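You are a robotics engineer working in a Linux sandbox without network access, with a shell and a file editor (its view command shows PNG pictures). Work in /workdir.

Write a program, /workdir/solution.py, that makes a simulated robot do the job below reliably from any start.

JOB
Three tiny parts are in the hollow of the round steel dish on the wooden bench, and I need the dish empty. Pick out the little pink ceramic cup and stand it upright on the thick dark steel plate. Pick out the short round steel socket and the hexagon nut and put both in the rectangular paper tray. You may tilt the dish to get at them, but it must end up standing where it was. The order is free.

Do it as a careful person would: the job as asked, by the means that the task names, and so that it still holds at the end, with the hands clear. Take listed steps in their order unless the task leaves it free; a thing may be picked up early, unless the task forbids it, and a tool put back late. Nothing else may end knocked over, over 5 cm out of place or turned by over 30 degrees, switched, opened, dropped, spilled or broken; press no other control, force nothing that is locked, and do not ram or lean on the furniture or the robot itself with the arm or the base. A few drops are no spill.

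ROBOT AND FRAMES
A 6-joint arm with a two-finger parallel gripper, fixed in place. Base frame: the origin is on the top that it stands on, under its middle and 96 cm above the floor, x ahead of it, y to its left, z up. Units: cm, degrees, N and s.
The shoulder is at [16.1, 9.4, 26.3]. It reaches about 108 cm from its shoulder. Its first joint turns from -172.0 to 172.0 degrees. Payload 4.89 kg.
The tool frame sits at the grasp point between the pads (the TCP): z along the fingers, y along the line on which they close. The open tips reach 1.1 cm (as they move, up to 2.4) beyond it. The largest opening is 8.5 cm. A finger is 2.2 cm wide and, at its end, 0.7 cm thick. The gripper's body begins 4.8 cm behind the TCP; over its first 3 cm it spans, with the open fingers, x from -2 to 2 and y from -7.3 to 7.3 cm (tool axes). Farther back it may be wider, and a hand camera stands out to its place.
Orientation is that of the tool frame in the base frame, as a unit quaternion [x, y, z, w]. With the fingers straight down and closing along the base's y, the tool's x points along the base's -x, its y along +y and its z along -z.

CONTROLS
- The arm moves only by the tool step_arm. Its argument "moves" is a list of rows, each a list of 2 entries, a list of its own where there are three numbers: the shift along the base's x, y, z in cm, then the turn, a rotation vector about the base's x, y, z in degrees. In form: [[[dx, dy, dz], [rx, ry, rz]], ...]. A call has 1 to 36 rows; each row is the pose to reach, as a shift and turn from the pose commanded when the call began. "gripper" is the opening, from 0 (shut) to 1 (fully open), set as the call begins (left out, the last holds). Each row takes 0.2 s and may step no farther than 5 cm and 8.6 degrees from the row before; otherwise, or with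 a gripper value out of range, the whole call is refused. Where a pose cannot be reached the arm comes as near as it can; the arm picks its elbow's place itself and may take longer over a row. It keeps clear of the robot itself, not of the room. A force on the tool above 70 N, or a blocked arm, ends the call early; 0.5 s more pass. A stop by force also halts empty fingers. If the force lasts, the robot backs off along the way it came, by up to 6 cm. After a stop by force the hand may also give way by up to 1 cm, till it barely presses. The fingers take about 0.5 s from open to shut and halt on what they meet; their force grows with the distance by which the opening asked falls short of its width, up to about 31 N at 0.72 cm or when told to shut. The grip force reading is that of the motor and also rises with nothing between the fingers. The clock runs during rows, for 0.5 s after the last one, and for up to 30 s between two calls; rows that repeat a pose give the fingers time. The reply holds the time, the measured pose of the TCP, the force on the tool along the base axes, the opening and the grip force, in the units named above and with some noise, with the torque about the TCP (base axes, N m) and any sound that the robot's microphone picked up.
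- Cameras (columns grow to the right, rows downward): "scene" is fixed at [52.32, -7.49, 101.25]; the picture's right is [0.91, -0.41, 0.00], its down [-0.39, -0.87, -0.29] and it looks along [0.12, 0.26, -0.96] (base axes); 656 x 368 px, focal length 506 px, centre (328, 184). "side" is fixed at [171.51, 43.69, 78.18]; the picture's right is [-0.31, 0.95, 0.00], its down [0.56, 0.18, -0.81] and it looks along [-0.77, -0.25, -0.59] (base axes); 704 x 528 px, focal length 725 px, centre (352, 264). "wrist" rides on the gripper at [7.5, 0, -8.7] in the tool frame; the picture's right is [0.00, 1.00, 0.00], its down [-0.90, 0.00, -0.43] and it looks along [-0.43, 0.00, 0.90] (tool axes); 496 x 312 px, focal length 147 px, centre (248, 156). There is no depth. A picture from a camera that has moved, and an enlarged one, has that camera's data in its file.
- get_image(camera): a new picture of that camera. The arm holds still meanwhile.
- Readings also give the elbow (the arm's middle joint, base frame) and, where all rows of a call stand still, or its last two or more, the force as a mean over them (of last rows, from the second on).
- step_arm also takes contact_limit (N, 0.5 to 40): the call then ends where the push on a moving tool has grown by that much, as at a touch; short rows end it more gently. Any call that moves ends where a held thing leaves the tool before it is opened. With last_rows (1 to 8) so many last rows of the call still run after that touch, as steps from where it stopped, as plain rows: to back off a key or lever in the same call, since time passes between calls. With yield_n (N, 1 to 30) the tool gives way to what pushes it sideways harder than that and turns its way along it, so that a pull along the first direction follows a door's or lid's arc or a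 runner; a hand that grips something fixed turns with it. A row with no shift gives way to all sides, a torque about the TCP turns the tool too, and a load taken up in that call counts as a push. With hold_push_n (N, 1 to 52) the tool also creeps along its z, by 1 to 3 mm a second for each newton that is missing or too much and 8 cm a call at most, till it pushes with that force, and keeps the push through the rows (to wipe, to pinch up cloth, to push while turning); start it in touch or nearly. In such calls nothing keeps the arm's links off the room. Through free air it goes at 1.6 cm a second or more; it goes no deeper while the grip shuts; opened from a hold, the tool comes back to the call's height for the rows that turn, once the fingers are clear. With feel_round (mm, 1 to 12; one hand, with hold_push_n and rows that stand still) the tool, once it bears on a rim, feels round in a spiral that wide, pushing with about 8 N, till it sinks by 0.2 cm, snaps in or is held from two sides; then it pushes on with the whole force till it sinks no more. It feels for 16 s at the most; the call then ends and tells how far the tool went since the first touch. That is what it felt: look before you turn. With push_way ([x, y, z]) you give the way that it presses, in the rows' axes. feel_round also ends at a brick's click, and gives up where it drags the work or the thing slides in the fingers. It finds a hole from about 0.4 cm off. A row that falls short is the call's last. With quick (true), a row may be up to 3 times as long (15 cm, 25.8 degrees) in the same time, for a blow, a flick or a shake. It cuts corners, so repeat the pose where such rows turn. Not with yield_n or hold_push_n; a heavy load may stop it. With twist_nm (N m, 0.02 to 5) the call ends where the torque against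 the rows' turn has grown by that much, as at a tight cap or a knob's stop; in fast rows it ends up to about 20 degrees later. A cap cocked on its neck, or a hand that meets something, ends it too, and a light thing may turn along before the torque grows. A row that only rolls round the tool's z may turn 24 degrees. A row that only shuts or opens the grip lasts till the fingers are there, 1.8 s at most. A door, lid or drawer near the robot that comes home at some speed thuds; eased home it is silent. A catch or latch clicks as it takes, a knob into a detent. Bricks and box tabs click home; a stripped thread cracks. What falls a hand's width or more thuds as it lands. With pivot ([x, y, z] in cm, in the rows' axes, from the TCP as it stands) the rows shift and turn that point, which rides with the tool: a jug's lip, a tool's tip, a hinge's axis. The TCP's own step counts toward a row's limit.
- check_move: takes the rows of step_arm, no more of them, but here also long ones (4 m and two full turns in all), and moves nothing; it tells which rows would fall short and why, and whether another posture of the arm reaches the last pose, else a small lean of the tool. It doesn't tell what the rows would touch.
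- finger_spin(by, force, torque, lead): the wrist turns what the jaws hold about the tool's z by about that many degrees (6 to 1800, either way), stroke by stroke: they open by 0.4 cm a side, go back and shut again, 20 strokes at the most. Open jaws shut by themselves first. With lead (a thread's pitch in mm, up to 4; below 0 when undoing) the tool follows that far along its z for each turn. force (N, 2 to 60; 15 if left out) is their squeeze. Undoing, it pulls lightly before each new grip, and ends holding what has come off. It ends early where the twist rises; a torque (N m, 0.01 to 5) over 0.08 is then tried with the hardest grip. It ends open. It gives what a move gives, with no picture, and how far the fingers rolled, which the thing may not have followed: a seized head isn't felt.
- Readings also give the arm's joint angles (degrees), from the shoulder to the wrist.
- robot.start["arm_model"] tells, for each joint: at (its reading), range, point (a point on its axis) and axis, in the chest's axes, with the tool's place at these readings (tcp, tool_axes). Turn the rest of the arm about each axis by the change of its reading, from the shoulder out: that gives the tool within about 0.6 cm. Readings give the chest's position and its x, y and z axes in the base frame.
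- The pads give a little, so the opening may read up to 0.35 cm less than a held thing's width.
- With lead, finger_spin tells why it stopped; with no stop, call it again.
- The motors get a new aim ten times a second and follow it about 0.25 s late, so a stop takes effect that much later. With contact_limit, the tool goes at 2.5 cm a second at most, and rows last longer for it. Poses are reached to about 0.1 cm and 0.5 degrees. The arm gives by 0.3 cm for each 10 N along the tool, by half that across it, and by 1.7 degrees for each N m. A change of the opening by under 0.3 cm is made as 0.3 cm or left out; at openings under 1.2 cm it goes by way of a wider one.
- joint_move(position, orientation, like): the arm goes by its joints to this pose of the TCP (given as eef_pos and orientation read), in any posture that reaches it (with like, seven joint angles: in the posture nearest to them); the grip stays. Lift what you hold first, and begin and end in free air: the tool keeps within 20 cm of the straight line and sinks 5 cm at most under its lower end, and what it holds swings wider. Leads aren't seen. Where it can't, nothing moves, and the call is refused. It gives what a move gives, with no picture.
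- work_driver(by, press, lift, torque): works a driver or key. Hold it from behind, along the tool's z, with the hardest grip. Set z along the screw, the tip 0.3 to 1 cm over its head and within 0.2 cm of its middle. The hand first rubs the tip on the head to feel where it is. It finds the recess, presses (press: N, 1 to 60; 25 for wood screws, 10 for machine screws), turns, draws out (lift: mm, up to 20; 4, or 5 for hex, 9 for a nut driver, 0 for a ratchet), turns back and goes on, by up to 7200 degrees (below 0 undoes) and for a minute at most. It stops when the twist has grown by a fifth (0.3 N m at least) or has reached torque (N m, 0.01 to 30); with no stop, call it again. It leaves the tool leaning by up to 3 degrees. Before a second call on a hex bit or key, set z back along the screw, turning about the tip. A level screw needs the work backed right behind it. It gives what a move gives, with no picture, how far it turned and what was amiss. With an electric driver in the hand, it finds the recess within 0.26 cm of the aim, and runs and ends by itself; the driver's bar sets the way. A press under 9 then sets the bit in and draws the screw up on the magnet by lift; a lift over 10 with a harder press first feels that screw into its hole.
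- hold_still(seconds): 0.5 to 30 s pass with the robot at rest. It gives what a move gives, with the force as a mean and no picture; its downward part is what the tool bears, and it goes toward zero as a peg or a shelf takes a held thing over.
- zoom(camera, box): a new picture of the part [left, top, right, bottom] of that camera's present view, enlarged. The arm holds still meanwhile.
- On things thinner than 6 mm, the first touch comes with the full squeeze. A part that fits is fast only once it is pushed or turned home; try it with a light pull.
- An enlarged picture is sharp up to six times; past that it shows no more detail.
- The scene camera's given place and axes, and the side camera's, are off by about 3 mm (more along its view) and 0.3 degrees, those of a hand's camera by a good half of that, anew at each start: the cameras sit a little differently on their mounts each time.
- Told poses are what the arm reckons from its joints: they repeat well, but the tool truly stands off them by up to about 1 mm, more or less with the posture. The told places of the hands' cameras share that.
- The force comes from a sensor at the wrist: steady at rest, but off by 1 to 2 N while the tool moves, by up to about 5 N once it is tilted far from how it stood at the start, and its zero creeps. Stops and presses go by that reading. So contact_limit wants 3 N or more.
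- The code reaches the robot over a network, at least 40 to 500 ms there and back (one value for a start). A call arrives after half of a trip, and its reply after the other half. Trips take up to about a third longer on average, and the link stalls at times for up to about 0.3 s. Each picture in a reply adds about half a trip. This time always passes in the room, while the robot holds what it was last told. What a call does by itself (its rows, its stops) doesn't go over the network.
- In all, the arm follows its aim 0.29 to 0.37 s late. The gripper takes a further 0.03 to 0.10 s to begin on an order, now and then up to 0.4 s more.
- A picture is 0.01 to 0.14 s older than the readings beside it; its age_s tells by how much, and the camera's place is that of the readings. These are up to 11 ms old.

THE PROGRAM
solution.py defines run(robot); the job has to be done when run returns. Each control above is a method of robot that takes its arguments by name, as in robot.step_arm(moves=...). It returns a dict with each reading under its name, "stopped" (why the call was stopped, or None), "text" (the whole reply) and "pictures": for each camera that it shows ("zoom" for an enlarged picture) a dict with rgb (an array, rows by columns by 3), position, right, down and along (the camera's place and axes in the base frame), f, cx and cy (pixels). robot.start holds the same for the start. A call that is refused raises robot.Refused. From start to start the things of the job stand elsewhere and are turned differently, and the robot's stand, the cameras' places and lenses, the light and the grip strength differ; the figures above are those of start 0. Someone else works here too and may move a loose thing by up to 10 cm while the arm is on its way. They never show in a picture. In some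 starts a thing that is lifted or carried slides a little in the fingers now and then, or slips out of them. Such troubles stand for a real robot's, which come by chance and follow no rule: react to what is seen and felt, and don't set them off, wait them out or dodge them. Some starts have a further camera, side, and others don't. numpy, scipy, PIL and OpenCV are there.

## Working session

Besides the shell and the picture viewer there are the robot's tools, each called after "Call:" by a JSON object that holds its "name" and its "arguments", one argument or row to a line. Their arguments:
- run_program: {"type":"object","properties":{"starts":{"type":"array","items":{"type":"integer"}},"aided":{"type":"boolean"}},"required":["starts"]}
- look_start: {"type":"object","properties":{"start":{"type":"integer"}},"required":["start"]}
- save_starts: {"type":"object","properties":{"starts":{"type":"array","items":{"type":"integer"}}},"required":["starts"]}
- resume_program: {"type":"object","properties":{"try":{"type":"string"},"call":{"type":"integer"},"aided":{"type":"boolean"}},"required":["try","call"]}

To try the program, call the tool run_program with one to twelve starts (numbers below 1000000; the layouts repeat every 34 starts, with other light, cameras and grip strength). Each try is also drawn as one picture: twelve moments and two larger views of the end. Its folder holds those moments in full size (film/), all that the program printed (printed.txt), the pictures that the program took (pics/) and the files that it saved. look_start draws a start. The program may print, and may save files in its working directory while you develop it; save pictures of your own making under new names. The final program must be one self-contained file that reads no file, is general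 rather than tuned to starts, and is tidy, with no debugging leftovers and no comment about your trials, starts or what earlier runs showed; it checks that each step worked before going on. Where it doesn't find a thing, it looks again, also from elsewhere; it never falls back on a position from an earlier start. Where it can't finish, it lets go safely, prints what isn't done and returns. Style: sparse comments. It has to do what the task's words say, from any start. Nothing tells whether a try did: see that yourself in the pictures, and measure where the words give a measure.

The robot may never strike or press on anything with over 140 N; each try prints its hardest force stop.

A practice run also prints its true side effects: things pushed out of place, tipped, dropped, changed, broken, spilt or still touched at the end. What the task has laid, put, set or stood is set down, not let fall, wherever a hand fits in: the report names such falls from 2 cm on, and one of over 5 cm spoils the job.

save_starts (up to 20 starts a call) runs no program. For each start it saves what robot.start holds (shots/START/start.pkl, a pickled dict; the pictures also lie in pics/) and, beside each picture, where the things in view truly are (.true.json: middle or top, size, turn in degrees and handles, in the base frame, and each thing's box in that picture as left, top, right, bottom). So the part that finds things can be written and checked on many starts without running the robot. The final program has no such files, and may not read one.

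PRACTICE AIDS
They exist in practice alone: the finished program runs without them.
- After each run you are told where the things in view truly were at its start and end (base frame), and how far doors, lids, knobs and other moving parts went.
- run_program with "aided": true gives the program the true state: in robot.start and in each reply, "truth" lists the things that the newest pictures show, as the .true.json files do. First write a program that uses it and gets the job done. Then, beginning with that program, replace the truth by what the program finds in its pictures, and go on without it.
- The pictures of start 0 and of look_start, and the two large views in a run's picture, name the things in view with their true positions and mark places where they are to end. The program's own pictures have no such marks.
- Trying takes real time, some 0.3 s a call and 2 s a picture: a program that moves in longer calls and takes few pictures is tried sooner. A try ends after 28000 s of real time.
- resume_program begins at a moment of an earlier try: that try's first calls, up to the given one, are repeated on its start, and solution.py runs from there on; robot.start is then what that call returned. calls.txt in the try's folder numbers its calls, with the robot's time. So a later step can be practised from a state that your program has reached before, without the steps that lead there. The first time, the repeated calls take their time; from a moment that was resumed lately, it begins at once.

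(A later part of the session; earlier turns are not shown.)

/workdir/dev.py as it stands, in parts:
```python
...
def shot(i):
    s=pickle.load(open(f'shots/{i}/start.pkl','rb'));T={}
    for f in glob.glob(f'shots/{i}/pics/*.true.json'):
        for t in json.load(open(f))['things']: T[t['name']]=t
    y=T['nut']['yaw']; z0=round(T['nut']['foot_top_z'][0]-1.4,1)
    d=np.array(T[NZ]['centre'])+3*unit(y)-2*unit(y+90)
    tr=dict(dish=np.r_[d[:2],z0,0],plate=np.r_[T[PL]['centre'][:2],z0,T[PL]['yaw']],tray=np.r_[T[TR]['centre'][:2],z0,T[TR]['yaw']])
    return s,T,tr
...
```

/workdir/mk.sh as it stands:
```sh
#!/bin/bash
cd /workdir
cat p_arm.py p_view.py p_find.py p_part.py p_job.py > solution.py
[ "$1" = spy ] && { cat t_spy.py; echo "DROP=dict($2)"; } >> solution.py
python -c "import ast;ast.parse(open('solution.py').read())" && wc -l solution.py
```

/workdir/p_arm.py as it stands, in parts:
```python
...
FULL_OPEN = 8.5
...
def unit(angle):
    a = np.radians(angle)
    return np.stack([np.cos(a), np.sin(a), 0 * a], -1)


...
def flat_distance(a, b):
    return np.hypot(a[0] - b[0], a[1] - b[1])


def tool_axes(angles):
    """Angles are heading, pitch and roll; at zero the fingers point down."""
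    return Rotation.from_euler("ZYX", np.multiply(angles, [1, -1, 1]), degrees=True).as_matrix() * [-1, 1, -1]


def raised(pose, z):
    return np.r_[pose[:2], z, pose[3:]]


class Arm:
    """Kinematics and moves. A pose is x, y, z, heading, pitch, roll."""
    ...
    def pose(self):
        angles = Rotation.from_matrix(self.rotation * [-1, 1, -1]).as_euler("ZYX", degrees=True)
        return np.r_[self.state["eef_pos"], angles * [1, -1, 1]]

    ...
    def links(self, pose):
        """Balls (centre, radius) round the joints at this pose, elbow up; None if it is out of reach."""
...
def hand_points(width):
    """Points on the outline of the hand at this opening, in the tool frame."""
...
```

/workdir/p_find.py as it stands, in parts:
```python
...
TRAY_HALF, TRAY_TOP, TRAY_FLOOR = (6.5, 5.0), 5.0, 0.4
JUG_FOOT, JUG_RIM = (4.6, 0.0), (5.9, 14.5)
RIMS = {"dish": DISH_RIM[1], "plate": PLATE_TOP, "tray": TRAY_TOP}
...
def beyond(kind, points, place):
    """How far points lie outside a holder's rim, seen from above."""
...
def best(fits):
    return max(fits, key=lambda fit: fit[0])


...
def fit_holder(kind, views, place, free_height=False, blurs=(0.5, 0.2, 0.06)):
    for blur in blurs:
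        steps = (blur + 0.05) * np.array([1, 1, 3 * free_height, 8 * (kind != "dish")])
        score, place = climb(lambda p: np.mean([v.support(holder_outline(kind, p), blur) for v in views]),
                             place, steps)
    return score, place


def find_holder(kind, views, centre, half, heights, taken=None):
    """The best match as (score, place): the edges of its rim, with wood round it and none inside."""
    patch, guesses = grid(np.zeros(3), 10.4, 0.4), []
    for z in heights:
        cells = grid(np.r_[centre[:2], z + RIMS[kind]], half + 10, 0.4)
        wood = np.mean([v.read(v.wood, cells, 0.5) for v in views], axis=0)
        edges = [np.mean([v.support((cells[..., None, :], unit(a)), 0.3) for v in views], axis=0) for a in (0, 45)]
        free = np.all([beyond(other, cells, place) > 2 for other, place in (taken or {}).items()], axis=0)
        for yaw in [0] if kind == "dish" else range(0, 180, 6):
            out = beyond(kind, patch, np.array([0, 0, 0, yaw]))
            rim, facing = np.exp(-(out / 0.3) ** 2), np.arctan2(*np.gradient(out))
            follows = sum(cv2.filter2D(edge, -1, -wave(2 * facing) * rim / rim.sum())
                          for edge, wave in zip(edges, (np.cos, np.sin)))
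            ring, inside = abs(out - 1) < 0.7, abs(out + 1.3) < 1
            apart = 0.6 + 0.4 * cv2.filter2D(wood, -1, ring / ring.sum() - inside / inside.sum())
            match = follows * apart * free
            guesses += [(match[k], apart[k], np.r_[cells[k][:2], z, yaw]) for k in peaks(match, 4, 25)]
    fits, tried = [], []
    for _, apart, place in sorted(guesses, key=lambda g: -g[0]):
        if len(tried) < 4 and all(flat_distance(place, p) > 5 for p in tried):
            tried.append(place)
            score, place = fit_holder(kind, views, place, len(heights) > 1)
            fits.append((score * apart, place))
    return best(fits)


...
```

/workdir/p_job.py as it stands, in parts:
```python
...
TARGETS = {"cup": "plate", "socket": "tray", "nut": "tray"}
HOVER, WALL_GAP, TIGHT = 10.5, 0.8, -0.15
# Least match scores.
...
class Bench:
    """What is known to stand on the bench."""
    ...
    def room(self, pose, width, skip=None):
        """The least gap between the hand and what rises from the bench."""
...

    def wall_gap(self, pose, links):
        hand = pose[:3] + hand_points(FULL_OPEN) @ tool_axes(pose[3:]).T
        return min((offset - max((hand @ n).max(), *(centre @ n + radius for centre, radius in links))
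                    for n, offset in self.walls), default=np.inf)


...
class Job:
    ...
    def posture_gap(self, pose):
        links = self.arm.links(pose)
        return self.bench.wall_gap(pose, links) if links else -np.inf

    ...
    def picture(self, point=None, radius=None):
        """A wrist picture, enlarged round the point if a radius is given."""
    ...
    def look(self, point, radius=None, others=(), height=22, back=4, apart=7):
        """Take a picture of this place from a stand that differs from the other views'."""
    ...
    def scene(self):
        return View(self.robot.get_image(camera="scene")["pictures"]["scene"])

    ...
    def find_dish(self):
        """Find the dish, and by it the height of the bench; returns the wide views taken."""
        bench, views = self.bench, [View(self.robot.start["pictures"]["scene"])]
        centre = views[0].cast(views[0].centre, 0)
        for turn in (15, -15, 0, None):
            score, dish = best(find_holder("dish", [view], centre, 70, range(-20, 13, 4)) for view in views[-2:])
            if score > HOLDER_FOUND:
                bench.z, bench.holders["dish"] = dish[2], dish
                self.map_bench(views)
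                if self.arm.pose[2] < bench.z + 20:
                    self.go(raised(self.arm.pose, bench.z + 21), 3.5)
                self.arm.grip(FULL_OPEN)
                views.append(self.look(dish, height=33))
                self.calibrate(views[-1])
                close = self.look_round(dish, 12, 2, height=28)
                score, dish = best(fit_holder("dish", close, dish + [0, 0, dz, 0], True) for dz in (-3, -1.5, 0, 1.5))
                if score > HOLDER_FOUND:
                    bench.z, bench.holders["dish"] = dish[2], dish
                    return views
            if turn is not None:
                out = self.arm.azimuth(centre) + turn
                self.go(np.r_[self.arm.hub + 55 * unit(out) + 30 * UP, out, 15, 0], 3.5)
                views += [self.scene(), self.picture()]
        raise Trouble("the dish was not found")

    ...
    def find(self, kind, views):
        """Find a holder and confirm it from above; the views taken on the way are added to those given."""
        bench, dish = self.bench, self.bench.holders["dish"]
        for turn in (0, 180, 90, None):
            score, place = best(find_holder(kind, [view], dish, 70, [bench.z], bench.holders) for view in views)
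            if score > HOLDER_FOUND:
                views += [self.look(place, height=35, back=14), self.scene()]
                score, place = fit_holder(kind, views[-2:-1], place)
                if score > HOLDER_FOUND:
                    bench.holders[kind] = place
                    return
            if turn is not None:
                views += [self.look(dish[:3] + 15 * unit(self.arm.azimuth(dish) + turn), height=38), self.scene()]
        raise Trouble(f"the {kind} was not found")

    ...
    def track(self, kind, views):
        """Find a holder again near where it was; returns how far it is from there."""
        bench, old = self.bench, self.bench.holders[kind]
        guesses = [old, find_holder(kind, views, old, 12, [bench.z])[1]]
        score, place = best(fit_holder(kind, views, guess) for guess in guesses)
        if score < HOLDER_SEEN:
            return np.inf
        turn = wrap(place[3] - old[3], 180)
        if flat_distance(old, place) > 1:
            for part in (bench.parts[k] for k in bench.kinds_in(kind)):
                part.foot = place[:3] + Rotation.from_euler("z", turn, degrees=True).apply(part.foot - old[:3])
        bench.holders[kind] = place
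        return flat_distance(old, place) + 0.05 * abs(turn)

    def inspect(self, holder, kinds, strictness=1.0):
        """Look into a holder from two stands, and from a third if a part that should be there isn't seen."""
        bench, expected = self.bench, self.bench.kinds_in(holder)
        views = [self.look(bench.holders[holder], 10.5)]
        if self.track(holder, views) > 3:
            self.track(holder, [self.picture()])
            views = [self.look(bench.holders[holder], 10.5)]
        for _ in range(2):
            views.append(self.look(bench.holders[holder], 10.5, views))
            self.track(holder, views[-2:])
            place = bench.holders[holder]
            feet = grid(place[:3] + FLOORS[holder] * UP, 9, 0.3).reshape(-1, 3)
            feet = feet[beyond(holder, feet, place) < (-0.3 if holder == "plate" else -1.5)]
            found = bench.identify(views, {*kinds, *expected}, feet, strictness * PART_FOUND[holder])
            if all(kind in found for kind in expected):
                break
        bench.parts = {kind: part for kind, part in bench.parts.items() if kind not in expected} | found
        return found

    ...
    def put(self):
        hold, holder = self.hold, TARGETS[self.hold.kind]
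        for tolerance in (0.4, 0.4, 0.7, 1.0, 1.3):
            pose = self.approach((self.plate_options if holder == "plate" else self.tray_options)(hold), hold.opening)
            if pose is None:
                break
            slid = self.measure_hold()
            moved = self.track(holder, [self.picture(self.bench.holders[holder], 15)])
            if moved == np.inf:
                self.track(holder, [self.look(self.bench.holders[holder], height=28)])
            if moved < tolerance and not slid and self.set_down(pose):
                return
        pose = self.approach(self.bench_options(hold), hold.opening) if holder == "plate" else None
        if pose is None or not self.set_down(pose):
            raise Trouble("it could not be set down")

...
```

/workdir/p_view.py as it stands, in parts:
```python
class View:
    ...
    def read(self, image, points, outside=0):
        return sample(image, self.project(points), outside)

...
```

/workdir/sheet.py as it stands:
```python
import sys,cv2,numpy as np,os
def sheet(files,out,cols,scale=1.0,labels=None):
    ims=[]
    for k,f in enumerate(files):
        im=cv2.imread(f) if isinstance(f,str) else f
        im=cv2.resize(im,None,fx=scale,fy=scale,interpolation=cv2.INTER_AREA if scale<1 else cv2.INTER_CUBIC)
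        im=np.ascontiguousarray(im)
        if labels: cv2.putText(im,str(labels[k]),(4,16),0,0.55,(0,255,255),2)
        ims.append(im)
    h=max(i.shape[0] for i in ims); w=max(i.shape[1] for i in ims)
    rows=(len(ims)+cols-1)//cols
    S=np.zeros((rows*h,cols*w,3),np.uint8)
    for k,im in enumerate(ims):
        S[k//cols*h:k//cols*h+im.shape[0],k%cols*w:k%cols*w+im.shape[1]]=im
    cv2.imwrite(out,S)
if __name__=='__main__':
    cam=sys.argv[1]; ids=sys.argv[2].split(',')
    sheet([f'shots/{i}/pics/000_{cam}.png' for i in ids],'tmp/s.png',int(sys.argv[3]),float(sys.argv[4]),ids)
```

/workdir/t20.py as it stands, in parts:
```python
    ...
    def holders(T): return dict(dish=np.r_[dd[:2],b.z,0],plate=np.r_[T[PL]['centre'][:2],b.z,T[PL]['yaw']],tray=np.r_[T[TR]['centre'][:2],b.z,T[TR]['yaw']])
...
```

View /workdir/tmp/a.png

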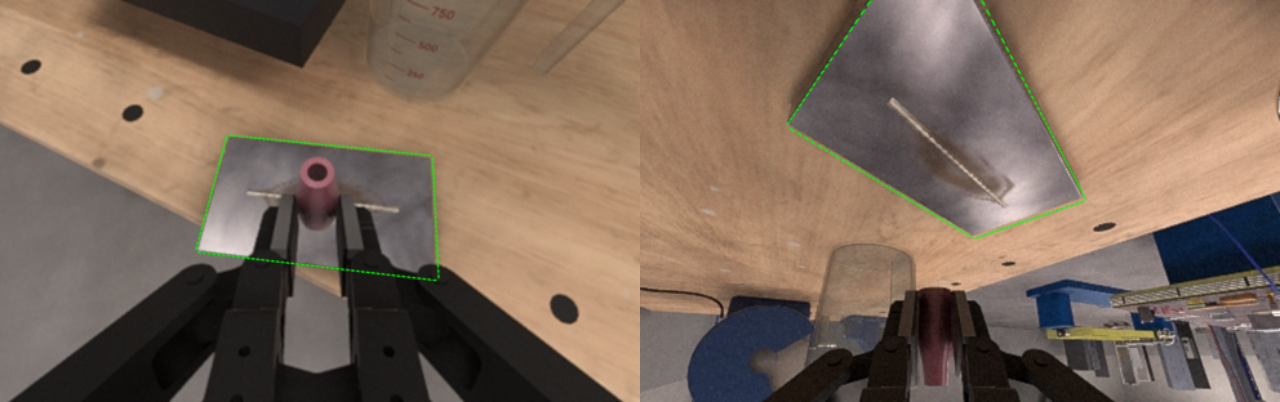

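```bash
cd /workdir && cat > t34.py <<'E'
exec(open('dev.py').read())
s,T,tr=shot(18)
class R: start=s
arm=Arm(R)
b=Bench(); b.z=.15; b.holders=dict(dish=np.array([58.2,-15,.15,0]),tray=np.array([78.4,-14.6,.15,151.7]),plate=np.array([19.3,-27.6,.15,18.6])); b.jug=np.array([21.8,-10.5,.15])
g=np.array([63.74,-.95,2.91,-4,40,0])
for sh in (0,-2,2):
    st=g+np.r_[sh*unit(-4),0,0,0]; print(sh,[round(b.room(raised(st,st[2]+dz),3.3),2) for dz in range(5)])
for c,r in arm.links(g): print(c.round(1),r,flat_distance(c,b.jug).round(1))
for p in (0,30,40,46,52): print(p,[(c[2]-r).round(1) for c,r in arm.links(np.array([64,0,3,0,p,0]))])
print(T['measuring jug'] if 'measuring jug' in T else T.keys())
E
python t34.py; grep -B14 -m1 "MOVED meas" runs/021_start324/trace.txt | cut -c1-170
```

```text
0 [np.float64(1.25), np.float64(1.81), np.float64(2.2), np.float64(2.81), np.float64(3.58)]
-2 [np.float64(1.16), np.float64(1.57), np.float64(1.99), np.float64(2.81), np.float64(3.37)]
2 [np.float64(1.77), np.float64(2.06), np.float64(2.44), np.float64(3.0), np.float64(3.81)]
[ 36.2 -10.3  54.3] 6.5 14.4
[41.3  4.9 54.3] 6.5 24.8
[ 36.  -12.1  15.1] 4.5 14.3
[40.9  2.6 15.1] 6.5 23.1
[48.2  0.1 21.4] 6.5 28.5
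0 [np.float64(53.8), np.float64(53.8), np.float64(22.7), np.float64(20.7), np.float64(20.7)]
30 [np.float64(51.3), np.float64(51.3), np.float64(14.6), np.float64(12.6), np.float64(17.4)]
40 [np.float64(48.0), np.float64(48.0), np.float64(10.8), np.float64(8.8), np.float64(15.0)]
46 [np.float64(45.4), np.float64(45.4), np.float64(8.3), np.float64(6.3), np.float64(13.3)]
52 [np.float64(42.5), np.float64(42.5), np.float64(5.7), np.float64(3.7), np.float64(11.4)]
{'name': 'measuring jug', 'centre': [23.3, -10.6, 7.3], 'size': [17.3, 12.0, 14.5], 'yaw': 0.0, 'tilt': 0, 'foot_top_z': [0.0, 14.5], 'handles': [[31.3, -10.6, 8.0]], 'box': [335, 243, 415, 308]}
82 151.2 locate/scan/look_round/look/approach [71.91, -1.29, 13.18] [ -1. -12.   0.] [-1.1, 0.7, 0.2] 8.47    
   > approach  [71.93, -1.28, 13.09, -1.12, -12.0, 0.0] 0.1s
83 pic 22 locate/scan/look_round/look
   > candidates ['cup'] ['cup(0.07 [65.33 -0.84  0.15] y0 U)', 'cup(0.07 [65.33 -0.84  0.15] y0 U)', 'cup(0.59 [64.26 -1.11  0.15] y176 L)', 'cup(0.57 [64.26 -1.04  0.15]
   > scan ['cup'] {'cup': 'cup(0.59 [64.26 -1.11  0.15] y176 L)'} 7.3s
84 155.1 pick/grip [71.9, -1.3, 13.17] [ -1. -12.   0.] [-1.1, 0.5, 0.0] 3.29    
86 159.1 pick/approach [65.67, -1.16, 10.58] [-4. 40. -0.] [-1.0, -0.1, 0.4] 3.29    
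   > approach ['cup'] [63.73, -1.07, 2.95, 355.81, 40.0, 0.0] 0.8s
87 161.9 pick/close_in [65.72, -1.27, 6.2] [-4. 40. -0.] [-1.5, 0.1, 0.5] 3.29    
88 pic 23 pick/close_in
   > fit_part  cup(0.49 [64.13 -1.06  0.15] y176 L) 0.1s
89 164.7 pick/close_in [65.8, -1.19, 3.02] [-4. 40.  0.] [-1.1, 0.0, 0.9] 3.29    
90 pic 24 pick/close_in
   > fit_part  cup(0.36 [63.9  -1.03  0.15] y176 L) 0.1s
MOVED measuring jug [23.3, -10.6, 7.3] -> [22.9, -10.6, 7.3] tilt 0 in pick/close_in tcp [63.74, -0.95, 2.91]
```

```bash
cd /workdir && cp p_job.py old_job_021.py && python - <<'E'
import re
def sub(f,a,b):
    s=open(f).read(); assert s.count(a)==1,(f,a,s.count(a)); open(f,'w').write(s.replace(a,b))
sub('p_find.py','JUG_FOOT, JUG_RIM = (4.6, 0.0), (5.9, 14.5)','JUG_FOOT, JUG_RIM, JUG_HANDLE = (4.6, 0.0), (5.9, 14.5), 10.5')
sub('p_find.py','def find_holder(kind, views, centre, half, heights, taken=None):','def find_holder(kind, views, centre, radius, heights, others=()):')
sub('p_find.py','z + RIMS[kind]], half + 10, 0.4)','z + RIMS[kind]], radius + 10, 0.4)')
sub('p_find.py','''        free = np.all([beyond(other, cells, place) > 2 for other, place in (taken or {}).items()], axis=0)
''','''        free = flat_distance(cells.T, centre).T < radius
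        for other in set(others) - {kind}:
            free &= beyond(other, cells, others[other]) > 2
''')
sub('p_job.py','''    def wall_gap(self, pose, links):
        hand = pose[:3] + hand_points(FULL_OPEN) @ tool_axes(pose[3:]).T
        return min((offset - max((hand @ n).max(), *(centre @ n + radius for centre, radius in links))
                    for n, offset in self.walls), default=np.inf)
''','''    def arm_gap(self, pose, links):
        """The least gap between the arm and the things, or between arm or hand and the wall."""
        hand = pose[:3] + hand_points(FULL_OPEN) @ tool_axes(pose[3:]).T
        centres, radii = map(np.array, zip(*links))
        things = [(beyond(kind, centres, place), RIMS[kind]) for kind, place in self.holders.items()]
        if self.jug is not None:
            things.append((flat_distance(centres.T, self.jug) - JUG_HANDLE, JUG_RIM[1]))
        gaps = [np.hypot(out.clip(0), (centres[:, 2] - self.z - top).clip(0)) - radii for out, top in things]
        gaps += [offset - np.r_[hand @ n, centres @ n + radii] for n, offset in self.walls]
        return np.concatenate(gaps).min()
''')
sub('p_job.py','self.bench.wall_gap(pose, links)','self.bench.arm_gap(pose, links)')
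s=open('p_job.py').read().replace('WALL_GAP','ARM_GAP').replace('centre, 70, range','centre, 75, range').replace('dish, 70, [bench.z]','dish, 75, [bench.z]'); open('p_job.py','w').write(s)
sub('p_job.py','''        guesses = [old, find_holder(kind, views, old, 12, [bench.z])[1]]
        score, place = best(fit_holder(kind, views, guess) for guess in guesses)
''','''        fits = [fit_holder(kind, views, guess) for guess in (old, find_holder(kind, views, old, 12, [bench.z])[1])]
        score, place = best((score - 0.01 * flat_distance(old, place), place) for score, place in fits)
''')
sub('p_job.py','''    def inspect(self, holder, kinds, strictness=1.0):''','''    def refind(self, kind):
        """Look for a holder that has been moved: from above, and failing that all over the bench."""
        if self.track(kind, [self.look(self.bench.holders[kind], height=28)]) == np.inf:
            self.find(kind, [self.scene(), self.picture()])

    def inspect(self, holder, kinds, strictness=1.0):''')
sub('p_job.py','''            self.track(holder, [self.picture()])
            views =''','''            self.refind(holder)
            views =''')
sub('p_job.py','''            if moved == np.inf:
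                self.track(holder, [self.look(self.bench.holders[holder], height=28)])
''','''            if moved > 3:
                self.refind(holder)
''')
E
./mk.sh spy "cup=1"; grep -h "> track" runs/0[12]*/trace.txt | awk '{print $3, ($4=="inf"?"inf":($4>3?"big":"small"))}' | sort | uniq -c; grep -B1 "> track.* inf" runs/0[12]*/trace.txt | grep best | cut -c1-100 | head -40
```

```text
1255 solution.py
    936 ['dish'] small
      3 ['plate'] big
      3 ['plate'] inf
    455 ['plate'] small
      6 ['tray'] big
     19 ['tray'] inf
    751 ['tray'] small
runs/019_start309/trace.txt-   > best  [0.22, [50.89, 3.61, -7.95, 125.47]] 0.2s
runs/019_start309/trace.txt-   > best  [0.26, [70.03, -3.58, -7.95, 1.52]] 0.2s
runs/019_start309/trace.txt-   > best  [0.28, [75.32, 9.85, -7.95, 0.94]] 0.2s
runs/019_start309/trace.txt-   > best  [0.28, [69.81, -4.07, -7.95, 0.73]] 0.2s
runs/019_start309/trace.txt-   > best  [0.27, [69.57, 13.82, -7.95, 89.09]] 0.1s
runs/019_start309/trace.txt-   > best  [0.24, [75.44, 7.25, -7.95, 6.53]] 0.1s
runs/019_start309/trace.txt-   > best  [0.28, [67.86, 15.18, -7.95, 0.35]] 0.1s
runs/019_start309/trace.txt-   > best  [0.3, [88.04, 8.42, -7.95, 6.45]] 0.1s
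runs/019_start309/trace.txt-   > best  [0.22, [75.46, 2.61, -7.95, 135.16]] 0.1s
runs/019_start309/trace.txt-   > best  [0.19, [99.58, 11.18, -7.95, 18.75]] 0.3s
runs/019_start309/trace.txt-   > best  [0.25, [100.22, 11.97, -7.95, 18.37]] 0.2s
runs/019_start309/trace.txt-   > best  [0.27, [100.22, 11.95, -7.95, 18.27]] 0.2s
runs/019_start309/trace.txt-   > best  [0.26, [100.22, 11.94, -7.95, 18.25]] 0.2s
runs/019_start309/trace.txt-   > best  [0.27, [100.47, 12.02, -7.95, 17.91]] 0.2s
runs/019_start309/trace.txt-   > best  [0.26, [100.2, 11.93, -7.95, 18.25]] 0.3s
runs/019_start309/trace.txt-   > best  [0.27, [100.48, 12.04, -7.95, 17.87]] 0.2s
runs/019_start309/trace.txt-   > best  [0.27, [100.48, 12.01, -7.95, 17.89]] 0.3s
runs/019_start309/trace.txt-   > best  [0.26, [100.22, 11.92, -7.95, 18.31]] 0.2s
runs/019_start309/trace.txt-   > best  [0.27, [100.49, 11.98, -7.95, 17.84]] 0.1s
runs/021_start331/trace.txt-   > best  [0.26, [100.31, 36.07, -8.04, -0.29]] 0.2s
runs/021_start331/trace.txt-   > best  [0.29, [113.2, 36.51, -8.04, 0.21]] 0.1s
runs/021_start331/trace.txt-   > best  [0.27, [100.11, 36.09, -8.04, -0.25]] 0.1s
```

```bash
cd /workdir && cat runs/019_start309/printed.txt | cut -c1-160; grep -B1 "> track \['tray\|fit_holder \['tray" runs/019_start309/trace.txt | grep -v "^--" | cut -c1-100 | head -30; for f in runs/0[12]*/trace.txt; do grep -H -B1 "> track" $f | awk '/> best/{b=$0} /> track/{ if ($5!="inf" && $5>3) print b, $4,$5}'; done | cut -c1-150
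```

```text
MOVED socket [78.0, 1.8, -5.2] -> [72.3, 3.6, -5.2] tilt 0 in pick/close_in tcp [77.98, 1.75, 0.35]
The socket: it is not seen where it was.
DROP socket 9 19
SLIDE socket put/approach [-0.03 -0.02  1.39] [-0.63 -1.52  9.17] at [61.9, -7.8, -6.6] tilt 180 w 0.0
The socket: it slipped from the fingers.
The socket: there is no room for the fingers.
The nut: it slipped from the fingers.
DROP nut 11 13
SLIDE nut put/approach [-0.08 -0.01  2.24] [-0.9  -0.5   9.79] at [55.4, -13.5, -7.2] tilt 0 w 0.0
The nut: it slipped from the fingers.
The socket: there is no room for the fingers.
The socket: there is no room for the fingers.
MOVED socket [61.9, -7.8, -6.6] -> [62.5, -7.9, -6.6] tilt 180 in pick/grip tcp [60.69, -7.42, -4.81]
MOVED paper tray [55.6, -11.5, -5.5] -> [55.6, -10.4, -5.4] tilt 1 in pick/grip tcp [60.69, -7.42, -4.81]
MOVED nut [54.9, -13.2, -7.2] -> [55.0, -12.2, -7.2] tilt 1 in pick/grip tcp [60.69, -7.42, -4.81]
MOVED paper tray [55.6, -10.4, -5.4] -> [55.6, -10.3, 1.7] tilt 2 in pick/rise tcp [60.64, -7.4, 2.35]
MOVED nut [55.0, -12.2, -7.2] -> [54.9, -12.0, -0.1] tilt 2 in pick/rise tcp [60.64, -7.4, 2.35]
MOVED paper tray [55.6, -10.3, 1.7] -> [59.2, -14.6, 3.7] tilt 33 in put/approach tcp [55.95, -9.65, 2.5]
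MOVED nut [54.9, -12.0, -0.1] -> [62.3, -12.9, -0.3] tilt 33 in put/approach tcp [55.95, -9.65, 2.5]
MOVED paper tray [59.2, -14.6, 3.7] -> [55.0, -12.0, 12.8] tilt 25 in put/look/approach tcp [59.78, -8.28, 12.39]
MOVED nut [62.2, -12.9, -0.3] -> [57.5, -14.9, 9.2] tilt 25 in put/look/approach tcp [59.78, -8.28, 12.39]
MOVED paper tray [55.0, -12.0, 12.8] -> [69.9, -3.2, 2.8] tilt 25 in put/approach tcp [73.23, 1.9, 2.58]
MOVED nut [57.6, -14.9, 9.2] -> [73.3, -5.2, -0.8] tilt 25 in put/approach tcp [73.23, 1.9, 2.58]
MOVED paper tray [69.9, -3.2, 2.8] -> [71.6, 0.9, 12.6] tilt 25 in put/look/approach tcp [75.3, 5.82, 12.3]
MOVED nut [73.3, -5.3, -0.8] -> [74.9, -1.6, 8.9] tilt 25 in put/look/approach tcp [75.3, 5.82, 12.3]
MOVED paper tray [71.6, 0.9, 12.6] -> [69.8, -3.2, 2.8] tilt 24 in put/approach tcp [73.23, 1.87, 2.61]
MOVED nut [74.9, -1.6, 8.9] -> [73.2, -5.6, -0.9] tilt 24 in put/approach tcp [73.23, 1.87, 2.61]
MOVED paper tray [69.8, -3.2, 2.8] -> [71.5, 1.0, 12.5] tilt 24 in put/look/approach tcp [75.22, 5.92, 12.33]
MOVED nut [73.2, -5.6, -0.9] -> [74.8, -1.6, 8.8] tilt 24 in put/look/approach tcp [75.22, 5.92, 12.33]
MOVED paper tray [71.5, 1.0, 12.5] -> [70.5, 15.5, 2.6] tilt 24 in put/approach tcp [75.42, 11.65, 2.52]
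MOVED nut [74.8, -1.6, 8.8] -> [67.9, 12.2, -1.1] tilt 24 in put/approach tcp [75.42, 11.65, 2.52]
MOVED paper tray [70.5, 15.5, 2.6] -> [75.1, 8.7, 12.4] tilt 24 in put/look/approach tcp [78.26, 14.07, 12.37]
MOVED nut [67.9, 12.2, -1.1] -> [78.6, 6.6, 8.8] tilt 24 in put/look/approach tcp [78.26, 14.07, 12.37]
MOVED paper tray [75.1, 8.7, 12.4] -> [70.4, 15.5, 2.5] tilt 23 in put/approach tcp [75.36, 11.74, 2.5]
MOVED nut [78.6, 6.6, 8.8] -> [67.9, 12.2, -1.1] tilt 23 in put/approach tcp [75.36, 11.74, 2.5]
MOVED paper tray [70.4, 15.5, 2.5] -> [75.1, 8.6, 12.3] tilt 23 in put/look/approach tcp [78.3, 13.98, 12.41]
MOVED nut [67.9, 12.2, -1.1] -> [78.7, 6.5, 8.7] tilt 23 in put/look/approach tcp [78.3, 13.98, 12.41]
The socket: it could not be set down.
MOVED paper tray [75.1, 8.6, 12.3] -> [55.8, -10.9, 0.9] tilt 11 in let_go/approach tcp [60.69, -7.45, 2.55]
MOVED nut [78.7, 6.5, 8.7] -> [59.2, -14.8, -1.1] tilt 11 in let_go/approach tcp [60.69, -7.45, 2.55]
MOVED paper tray [55.8, -10.9, 0.9] -> [55.7, -10.8, -4.6] tilt 10 in let_go/lower_and_open tcp [60.71, -7.43, -3.06]
MOVED nut [59.2, -14.8, -1.1] -> [59.1, -14.8, -6.4] tilt 10 in let_go/lower_and_open tcp [60.71, -7.43, -3.06]
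MOVED paper tray [55.7, -10.8, -4.6] -> [55.7, -10.6, -5.3] tilt 3 in let_go/lower_and_open tcp [60.72, -7.45, -4.49]
MOVED nut [59.1, -14.8, -6.4] -> [58.8, -14.9, -7.1] tilt 3 in let_go/lower_and_open tcp [60.72, -7.45, -4.49]
The nut: there is no room for the fingers.
The cup: there is no room for the fingers.
The cup: there is no room for the fingers.
The cup: there is no room for the fingers.
The cup: there is no room for the fingers.
The cup: there is no room for the fingers.
The nut: there is no room for the fingers.
The nut: there is no room for the fingers.
The cup: there is no room for the fingers.
The cup: there is no room for the fingers.
The socket: it was not found.
The nut: it was not found.
Not in place: cup, socket, nut.
14 pic 4 survey/find/scene
   > fit_holder ['tray'] [0.79, [55.28, -11.46, -7.95, 162.6]] 0.1s
   > best  [0.65, [55.43, -11.43, -7.95, 161.52]] 0.1s
   > track ['tray'] 0.2 0.6s
   > best  [0.61, [55.42, -11.38, -7.95, 161.45]] 0.3s
   > track ['tray'] 0.05 1.3s
   > best  [0.65, [55.42, -11.48, -7.95, 161.52]] 0.1s
   > track ['tray'] 0.1 0.5s
   > best  [0.56, [55.4, -11.44, -7.95, 161.4]] 0.2s
   > track ['tray'] 0.05 1.0s
   > best  [0.5, [55.54, -11.32, -7.95, 161.56]] 0.1s
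   > track ['tray'] 0.19 0.5s
   > best  [0.65, [55.45, -11.45, -7.95, 161.5]] 0.1s
   > track ['tray'] 0.16 0.5s
   > best  [0.59, [55.42, -11.39, -7.95, 161.48]] 0.1s
   > track ['tray'] 0.06 0.7s
   > best  [0.65, [55.46, -11.45, -7.95, 161.57]] 0.1s
   > track ['tray'] 0.08 0.6s
   > best  [0.53, [55.42, -11.37, -7.95, 161.47]] 0.2s
   > track ['tray'] 0.09 1.0s
   > best  [0.65, [55.44, -11.43, -7.95, 161.55]] 0.1s
   > track ['tray'] 0.07 0.6s
   > best  [0.59, [55.43, -11.37, -7.95, 161.5]] 0.2s
   > track ['tray'] 0.07 1.0s
   > best  [0.65, [55.45, -11.44, -7.95, 161.55]] 0.1s
   > track ['tray'] 0.07 0.4s
   > best  [0.57, [55.42, -11.38, -7.95, 161.46]] 0.1s
   > track ['tray'] 0.07 0.6s
   > best  [0.22, [50.89, 3.61, -7.95, 125.47]] 0.2s
   > track ['tray'] inf 0.7s
runs/017_start227/trace.txt-   > best  [0.31, [27.46, 3.78, 0.09, 117.21]] 0.1s ['tray'] 7.2
runs/019_start304/trace.txt-   > best  [0.39, [60.15, -16.26, -7.91, 70.2]] 0.1s ['tray'] 7.11
runs/019_start309/trace.txt-   > best  [0.35, [71.85, 1.76, -7.95, 95.2]] 0.2s ['tray'] 24.35
runs/019_start309/trace.txt-   > best  [0.33, [75.39, 9.56, -7.95, 0.76]] 0.1s ['tray'] 12.85
runs/019_start309/trace.txt-   > best  [0.37, [96.17, 10.67, -7.95, 18.13]] 0.1s ['tray'] 21.67
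runs/019_start309/trace.txt-   > best  [0.36, [100.86, 11.05, -7.95, 18.19]] 0.1s ['tray'] 4.71
runs/021_start324/trace.txt-   > best  [0.41, [4.64, -12.81, 0.15, 0.08]] 0.1s ['plate'] 21.78
runs/021_start331/trace.txt-   > best  [0.42, [102.16, 32.96, -8.04, -2.84]] 0.1s ['plate'] 27.18
runs/021_start331/trace.txt-   > best  [0.3, [113.28, 36.51, -8.04, 0.32]] 0.1s ['plate'] 11.82
```

Call:
{"name": "run_program", "arguments": {
  "starts": [324,331,334,335,336,337,338,340,341,342,343,344],
  "aided": true
}}

```text
start 324: the program ran to its end; ended at 344 s after 190 calls; force stops 0; side effects: none; picture: runs/022_start324/film.png
truly, at the start (base frame, cm): ceramic nozzle middle [61.2, -17.0, 3.8], turned -180.0 degrees; thick steel plate middle [19.4, -27.6, 0.6], turned -161.0 degrees; socket middle [55.2, -15.0, 2.8], turned -180.0 degrees; paper tray middle [78.5, -15.0, 2.5], turned -28.0 degrees; nut middle [60.2, -12.0, 1.8], turned -180.0 degrees; measuring jug middle [23.3, -10.6, 7.3], turned 0.0 degrees
truly, at the end (base frame, cm): ceramic nozzle middle [20.1, -30.1, 3.6], turned 170.0 degrees; thick steel plate middle [19.4, -27.6, 0.6], turned -161.0 degrees; socket middle [77.6, -16.7, 1.8], turned -103.0 degrees; paper tray middle [78.5, -15.0, 2.5], turned -28.0 degrees; nut middle [79.3, -13.2, 1.2], turned 150.0 degrees; steel parts dish middle [58.2, -15.0, 2.1], turned -180.0 degrees
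truly, parts that move: right fitting bench drawer slides from 0 (shut) to 385 (open) mm: 0 at the start, 0 to 0 on the way, 0 at the end
DROP ceramic nozzle 1 29
SLIDE ceramic nozzle put/approach [-0.08 -0.07  0.65] [-1.14  4.41  6.81] at [60.3, -17.9, 3.8] tilt 0 w 0.0
The cup: it slipped from the fingers.
MOVED socket [55.2, -15.0, 2.8] -> [60.9, -16.8, 2.8] tilt 0 in pick/close_in tcp [55.31, -15.04, 8.49]
The socket: it is not seen where it was.
The nut: it slipped from the fingers.
Done.

start 331: the program ran to its end; ended at 510 s after 282 calls; force stops 0; side effects: none; picture: runs/022_start331/film.png
truly, at the start (base frame, cm): ceramic nozzle middle [79.1, 17.0, -4.2], turned 0.0 degrees; thick steel plate middle [99.3, 9.7, -7.4], turned 72.0 degrees; socket middle [85.1, 15.0, -5.2], turned 0.0 degrees; paper tray middle [58.9, 22.2, -5.5], turned 36.0 degrees; nut middle [80.1, 12.0, -6.2], turned 0.0 degrees
truly, at the end (base frame, cm): ceramic nozzle middle [101.7, 9.0, -4.4], turned -3.0 degrees; thick steel plate middle [99.3, 9.7, -7.4], turned 72.0 degrees; socket middle [59.9, 20.8, -6.2], turned -63.0 degrees; paper tray middle [58.9, 22.2, -5.5], turned 36.0 degrees; nut middle [57.7, 23.7, -7.2], turned -115.0 degrees; steel parts dish middle [82.1, 15.0, -5.9], turned 0.0 degrees; right fitting bench drawer middle [82.8, 9.6, -21.9], slid to 0.0 (shut 0.0, open 38.5)
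truly, parts that move: right fitting bench drawer slides from 0 (shut) to 385 (open) mm: 0 at the start, 0 to 0 on the way, 0 at the end
DROP ceramic nozzle 7 11
SLIDE ceramic nozzle put/approach [0.05 0.07 0.4 ] [1.75 3.8  8.88] at [94.6, 14.0, -6.4] tilt 72 w 0.0
The cup: it slipped from the fingers.
The cup: it is not seen where it was.
The cup: there is no stand to look from.
Done.

start 334: the program ran to its end; ended at 307 s after 174 calls; force stops 0; side effects: none; picture: runs/022_start334/film.png
truly, at the start (base frame, cm): ceramic nozzle middle [72.0, 12.5, -4.2], turned 0.0 degrees; thick steel plate middle [103.0, 24.3, -7.4], turned 26.0 degrees; socket middle [78.0, 10.5, -5.2], turned 0.0 degrees; paper tray middle [51.3, -13.0, -5.5], turned 176.0 degrees; nut middle [73.0, 7.5, -6.2], turned 0.0 degrees; steel parts dish middle [75.0, 10.5, -5.9], turned 0.0 degrees
truly, at the end (base frame, cm): ceramic nozzle middle [100.3, 25.8, -4.4], turned 25.0 degrees; thick steel plate middle [103.0, 24.3, -7.4], turned 26.0 degrees; socket middle [51.4, -11.3, -6.2], turned -103.0 degrees; paper tray middle [51.3, -13.0, -5.5], turned 176.0 degrees; nut middle [51.2, -14.7, -7.2], turned 25.0 degrees; steel parts dish middle [75.0, 10.5, -5.9], turned 0.0 degrees
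DROP ceramic nozzle 11 17
SLIDE ceramic nozzle put/approach [0.04 0.   0.8 ] [ 7.23 -0.7   6.41] at [93.5, 18.3, -5.6] tilt 0 w 0.0
The cup: it slipped from the fingers.
Done.

start 335: the program ran to its end; ended at 409 s after 254 calls; force stops 0; side effects: nozzle was dropped, not set down; picture: runs/022_start335/film.png
truly, at the start (base frame, cm): ceramic nozzle middle [41.6, -10.4, 3.8], turned -45.0 degrees; thick steel plate middle [52.8, -27.1, 0.6], turned 61.0 degrees; socket middle [44.4, -16.1, 2.8], turned -45.0 degrees; paper tray middle [28.9, 10.3, 2.5], turned 73.0 degrees; nut middle [38.8, -14.7, 1.8], turned -45.0 degrees; measuring jug middle [64.0, -41.9, 7.3], turned 135.0 degrees; bench grinder plug middle [45.1, -78.0, 22.0], turned 135.0 degrees; steel parts dish middle [42.3, -14.0, 2.1], turned -45.0 degrees
truly, at the end (base frame, cm): ceramic nozzle middle [55.0, -28.3, 3.6], turned -133.0 degrees; thick steel plate middle [52.8, -27.1, 0.6], turned 61.0 degrees; socket middle [30.3, 9.5, 1.8], turned -35.0 degrees; paper tray middle [28.9, 10.3, 2.5], turned 73.0 degrees; nut middle [27.2, 10.8, 0.8], turned -77.0 degrees; steel parts dish middle [42.3, -14.0, 2.1], turned -45.0 degrees
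DROP ceramic nozzle 10 13
SLIDE ceramic nozzle put/approach [-0.05  0.01  0.47] [ 0.69 -0.79  8.54] at [54.0, -28.5, 2.1] tilt 90 w 0.0
The cup: it slipped from the fingers.
The cup: a move was cut short.
MOVED measuring jug [64.0, -41.9, 7.3] -> [64.5, -42.2, 7.3] tilt 0 in pick/close_in tcp [54.0, -28.9, 5.52]
The cup: a move was cut short.
Done.

start 336: the program ran to its end; ended at 544 s after 394 calls; force stops 0; side effects: none; picture: runs/022_start336/film.png
truly, at the start (base frame, cm): ceramic nozzle middle [21.9, -35.5, 3.8], turned -90.0 degrees; thick steel plate middle [30.2, -62.8, 0.6], turned -115.0 degrees; socket middle [19.9, -41.5, 2.8], turned -90.0 degrees; paper tray middle [23.7, -19.1, 2.5], turned 165.0 degrees; nut middle [16.9, -36.5, 1.8], turned -90.0 degrees
truly, at the end (base frame, cm): ceramic nozzle middle [32.4, -64.0, 3.6], turned 163.0 degrees; thick steel plate middle [30.2, -62.8, 0.6], turned -115.0 degrees; socket middle [22.9, -20.4, 1.8], turned -119.0 degrees; paper tray middle [23.7, -19.1, 2.5], turned 165.0 degrees; nut middle [24.1, -17.2, 0.8], turned -164.0 degrees; steel parts dish middle [19.9, -38.5, 2.1], turned -90.0 degrees; right fitting bench drawer middle [14.5, -32.7, -13.9], slid to 0.0 (shut 0.0, open 38.5)
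truly, parts that move: right fitting bench drawer slides from 0 (shut) to 385 (open) mm: 0 at the start, 0 to 0 on the way, 0 at the end; left fitting bench drawer slides from 0 (shut) to 385 (open) mm: 0 at the start, 0 to 0 on the way, 0 at the end; bench grinder wheels turns from 0 (shut) to 180 (open) degrees: 0 at the start, 0 to 0 on the way, 0 at the end
DROP ceramic nozzle 9 17
SLIDE ceramic nozzle put/approach [ 0.11 -0.02  0.57] [7.49 2.15 9.78] at [30.9, -50.0, 0.9] tilt 90 w 0.0
The cup: it slipped from the fingers.
Done.

start 337: the program ran to its end; ended at 289 s after 152 calls; force stops 0; side effects: none; picture: runs/022_start337/film.png
truly, at the start (base frame, cm): ceramic nozzle middle [77.0, 22.0, -4.2], turned 0.0 degrees; thick steel plate middle [96.6, 22.8, -7.4], turned -73.0 degrees; socket middle [83.0, 20.0, -5.2], turned 0.0 degrees; paper tray middle [58.2, -3.4, -5.5], turned 24.0 degrees; nut middle [78.0, 17.0, -6.2], turned 0.0 degrees
truly, at the end (base frame, cm): ceramic nozzle middle [94.2, 22.2, -4.4], turned 51.0 degrees; thick steel plate middle [96.6, 22.8, -7.4], turned -73.0 degrees; socket middle [58.9, -5.2, -6.2], turned -77.0 degrees; paper tray middle [58.2, -3.4, -5.5], turned 24.0 degrees; nut middle [57.6, -1.9, -7.2], turned 54.0 degrees; steel parts dish middle [80.0, 20.0, -5.9], turned 0.0 degrees
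DROP ceramic nozzle 8 10
SLIDE ceramic nozzle put/approach [ 0.02 -0.07  0.53] [1.27 0.48 6.97] at [93.1, 22.1, -4.4] tilt 0 w 0.0
The cup: it slipped from the fingers.
Done.

start 338: the program ran to its end; ended at 366 s after 242 calls; force stops 0; side effects: none; picture: runs/022_start338/film.png
truly, at the start (base frame, cm): ceramic nozzle middle [72.0, 6.7, -4.2], turned 0.0 degrees; thick steel plate middle [95.1, 15.2, -7.4], turned 14.0 degrees; socket middle [78.0, 4.7, -5.2], turned 0.0 degrees; paper tray middle [66.0, -11.9, -5.5], turned -108.0 degrees; nut middle [73.0, 1.7, -6.2], turned 0.0 degrees; steel parts dish middle [75.0, 4.7, -5.9], turned 0.0 degrees; measuring jug middle [110.0, 0.3, -0.7], turned -180.0 degrees
truly, at the end (base frame, cm): ceramic nozzle middle [95.6, 17.8, -4.4], turned 160.0 degrees; thick steel plate middle [95.1, 15.2, -7.4], turned 14.0 degrees; socket middle [64.1, -11.6, -6.2], turned -13.0 degrees; paper tray middle [66.1, -11.8, -5.5], turned -108.0 degrees; nut middle [67.2, -14.7, -7.2], turned -78.0 degrees; steel parts dish middle [75.0, 4.7, -5.9], turned 0.0 degrees; measuring jug middle [110.0, 0.3, -0.7], turned -180.0 degrees
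DROP ceramic nozzle 5 14
SLIDE ceramic nozzle put/approach [ 0.06 -0.05  0.58] [ 4.23 -0.15  9.66] at [83.0, 10.5, -7.1] tilt 90 w 0.0
The cup: it slipped from the fingers.
MOVED ceramic nozzle [61.0, 9.9, -7.1] -> [65.4, 13.8, -7.1] tilt 90 in pick/close_in tcp [60.54, 9.77, -1.94]
The cup: it is not seen where it was.
Done.

start 340: the program ran to its end; ended at 479 s after 320 calls; force stops 0; side effects: nozzle tipped; nozzle was dropped, not set down; picture: runs/022_start340/film.png
truly, at the start (base frame, cm): ceramic nozzle middle [80.0, 22.0, -4.2], turned 0.0 degrees; thick steel plate middle [99.6, 21.0, -7.4], turned -114.0 degrees; socket middle [86.0, 20.0, -5.2], turned 0.0 degrees; paper tray middle [54.4, 13.0, -5.5], turned -35.0 degrees; nut middle [81.0, 17.0, -6.2], turned 0.0 degrees
truly, at the end (base frame, cm): ceramic nozzle middle [94.6, 21.8, -6.0], turned 61.0 degrees; thick steel plate middle [99.6, 21.0, -7.4], turned -114.0 degrees; socket middle [55.6, 14.2, -6.2], turned 41.0 degrees; paper tray middle [54.4, 13.0, -5.5], turned -35.0 degrees; nut middle [53.5, 11.5, -7.2], turned -4.0 degrees; steel parts dish middle [83.0, 20.0, -5.9], turned 0.0 degrees; measuring jug middle [118.0, 15.6, -0.7], turned 180.0 degrees
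DROP ceramic nozzle 7 10
SLIDE ceramic nozzle put/approach [0.08 0.03 0.83] [3.81 0.47 8.21] at [94.6, 21.8, -6.0] tilt 59 w 0.0
The cup: it slipped from the fingers.
The cup: a move was cut short.
The cup: a move was cut short.
The nut: it slipped from the fingers.
The cup: a move was cut short.
The cup: a move was cut short.
The cup: a move was cut short.
The cup: a move was cut short.
The cup: a move was cut short.
Not in place: cup.

start 341: the program ran to its end; ended at 264 s after 152 calls; force stops 0; side effects: none; picture: runs/022_start341/film.png
truly, at the start (base frame, cm): ceramic nozzle middle [72.0, 25.7, -4.2], turned 0.0 degrees; thick steel plate middle [94.1, 5.3, -7.4], turned -163.0 degrees; socket middle [78.0, 23.7, -5.2], turned 0.0 degrees; paper tray middle [65.6, -2.4, -5.5], turned -128.0 degrees; nut middle [73.0, 20.7, -6.2], turned 0.0 degrees
truly, at the end (base frame, cm): ceramic nozzle middle [94.8, 2.8, -4.4], turned 3.0 degrees; thick steel plate middle [94.1, 5.3, -7.4], turned -163.0 degrees; socket middle [63.9, -1.4, -6.2], turned -52.0 degrees; paper tray middle [65.6, -2.4, -5.5], turned -128.0 degrees; nut middle [66.9, -3.6, -7.2], turned -99.0 degrees; steel parts dish middle [75.0, 23.7, -5.9], turned 0.0 degrees
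DROP ceramic nozzle 3 19
SLIDE ceramic nozzle put/approach [0.07 0.04 0.46] [4.78 1.51 6.78] at [75.5, 23.3, -4.2] tilt 0 w 0.0
The cup: it slipped from the fingers.
Done.

start 342: the program ran to its end; ended at 339 s after 208 calls; force stops 0; side effects: none; picture: runs/022_start342/film.png
truly, at the start (base frame, cm): ceramic nozzle middle [85.1, 17.0, -4.2], turned 0.0 degrees; thick steel plate middle [105.4, 12.6, -7.4], turned -93.0 degrees; socket middle [91.1, 15.0, -5.2], turned 0.0 degrees; paper tray middle [54.6, 18.4, -5.5], turned -139.0 degrees; nut middle [86.1, 12.0, -6.2], turned 0.0 degrees
truly, at the end (base frame, cm): ceramic nozzle middle [102.9, 12.7, -4.4], turned 24.0 degrees; thick steel plate middle [105.4, 12.6, -7.4], turned -93.0 degrees; socket middle [53.3, 19.9, -6.2], turned -58.0 degrees; paper tray middle [54.6, 18.4, -5.5], turned -139.0 degrees; nut middle [55.6, 17.1, -7.2], turned -109.0 degrees; steel parts dish middle [88.1, 15.0, -5.9], turned 0.0 degrees; right fitting bench drawer middle [82.8, 9.6, -21.9], slid to 0.0 (shut 0.0, open 38.5)
truly, parts that move: right fitting bench drawer slides from 0 (shut) to 385 (open) mm: 0 at the start, 0 to 0 on the way, 0 at the end
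DROP ceramic nozzle 7 11
SLIDE ceramic nozzle put/approach [-0.09  0.05  0.85] [5.88 1.96 6.85] at [98.6, 14.2, -5.6] tilt 0 w 0.0
The cup: it slipped from the fingers.
The cup: it is not seen where it was.
Done.

start 343: the program ran to its end; ended at 286 s after 173 calls; force stops 0; side effects: none; picture: runs/022_start343/film.png
truly, at the start (base frame, cm): ceramic nozzle middle [72.0, 3.8, -4.2], turned 0.0 degrees; thick steel plate middle [102.5, 11.9, -7.4], turned 18.0 degrees; socket middle [78.0, 1.8, -5.2], turned 0.0 degrees; paper tray middle [55.5, -11.4, -5.5], turned -17.0 degrees; nut middle [73.0, -1.2, -6.2], turned 0.0 degrees
truly, at the end (base frame, cm): ceramic nozzle middle [100.5, 8.7, -4.4], turned 35.0 degrees; thick steel plate middle [102.5, 11.9, -7.4], turned 18.0 degrees; socket middle [56.1, -9.5, -6.2], turned -63.0 degrees; paper tray middle [55.5, -11.4, -5.5], turned -18.0 degrees; nut middle [54.9, -13.2, -7.2], turned 12.0 degrees; steel parts dish middle [75.0, 1.8, -5.9], turned 0.0 degrees
DROP ceramic nozzle 14 16
SLIDE ceramic nozzle put/approach [0.04 0.01 0.72] [ 2.27 -0.24  6.74] at [99.0, 8.2, -4.4] tilt 0 w 0.0
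The cup: it slipped from the fingers.
MOVED socket [78.0, 1.8, -5.2] -> [72.4, 4.1, -5.2] tilt 0 in pick/approach tcp [78.01, 1.79, 2.46]
The socket: it is not seen where it was.
Done.

start 344: the program ran to its end; ended at 353 s after 200 calls; force stops 0; side effects: none; picture: runs/022_start344/film.png
truly, at the start (base frame, cm): ceramic nozzle middle [72.0, 0.3, -4.2], turned 0.0 degrees; thick steel plate middle [109.6, 11.5, -7.4], turned 40.0 degrees; socket middle [78.0, -1.7, -5.2], turned 0.0 degrees; paper tray middle [49.0, -14.0, -5.5], turned 157.0 degrees; nut middle [73.0, -4.7, -6.2], turned 0.0 degrees
truly, at the end (base frame, cm): ceramic nozzle middle [105.4, 11.3, -4.4], turned 37.0 degrees; thick steel plate middle [109.6, 11.5, -7.4], turned 40.0 degrees; socket middle [47.8, -15.4, -6.8], turned 158.0 degrees; paper tray middle [49.0, -14.0, -5.5], turned 157.0 degrees; nut middle [49.6, -12.1, -7.2], turned 7.0 degrees; steel parts dish middle [75.0, -1.7, -5.9], turned 0.0 degrees
truly, parts that move: right fitting bench drawer slides from 0 (shut) to 385 (open) mm: 0 at the start, 0 to 0 on the way, 0 at the end
DROP ceramic nozzle 15 19
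SLIDE ceramic nozzle put/approach [ 0.2  -0.08  0.84] [ 6.88 -1.43  4.57] at [101.2, 9.7, -4.4] tilt 0 w 0.0
The cup: it slipped from the fingers.
SLIDE socket put/approach [-0.06 -0.    1.76] [ -2.56 -10.85   9.92] at [67.7, -16.1, -7.2] tilt 90 w 0.0
The socket: it slipped from the fingers.
SLIDE socket put/set_down/lower_and_open [-0.15  0.01  1.95] [-0.12  0.07  1.57] at [48.2, -15.6, -6.4] tilt 88 w 1.68
Done.
```

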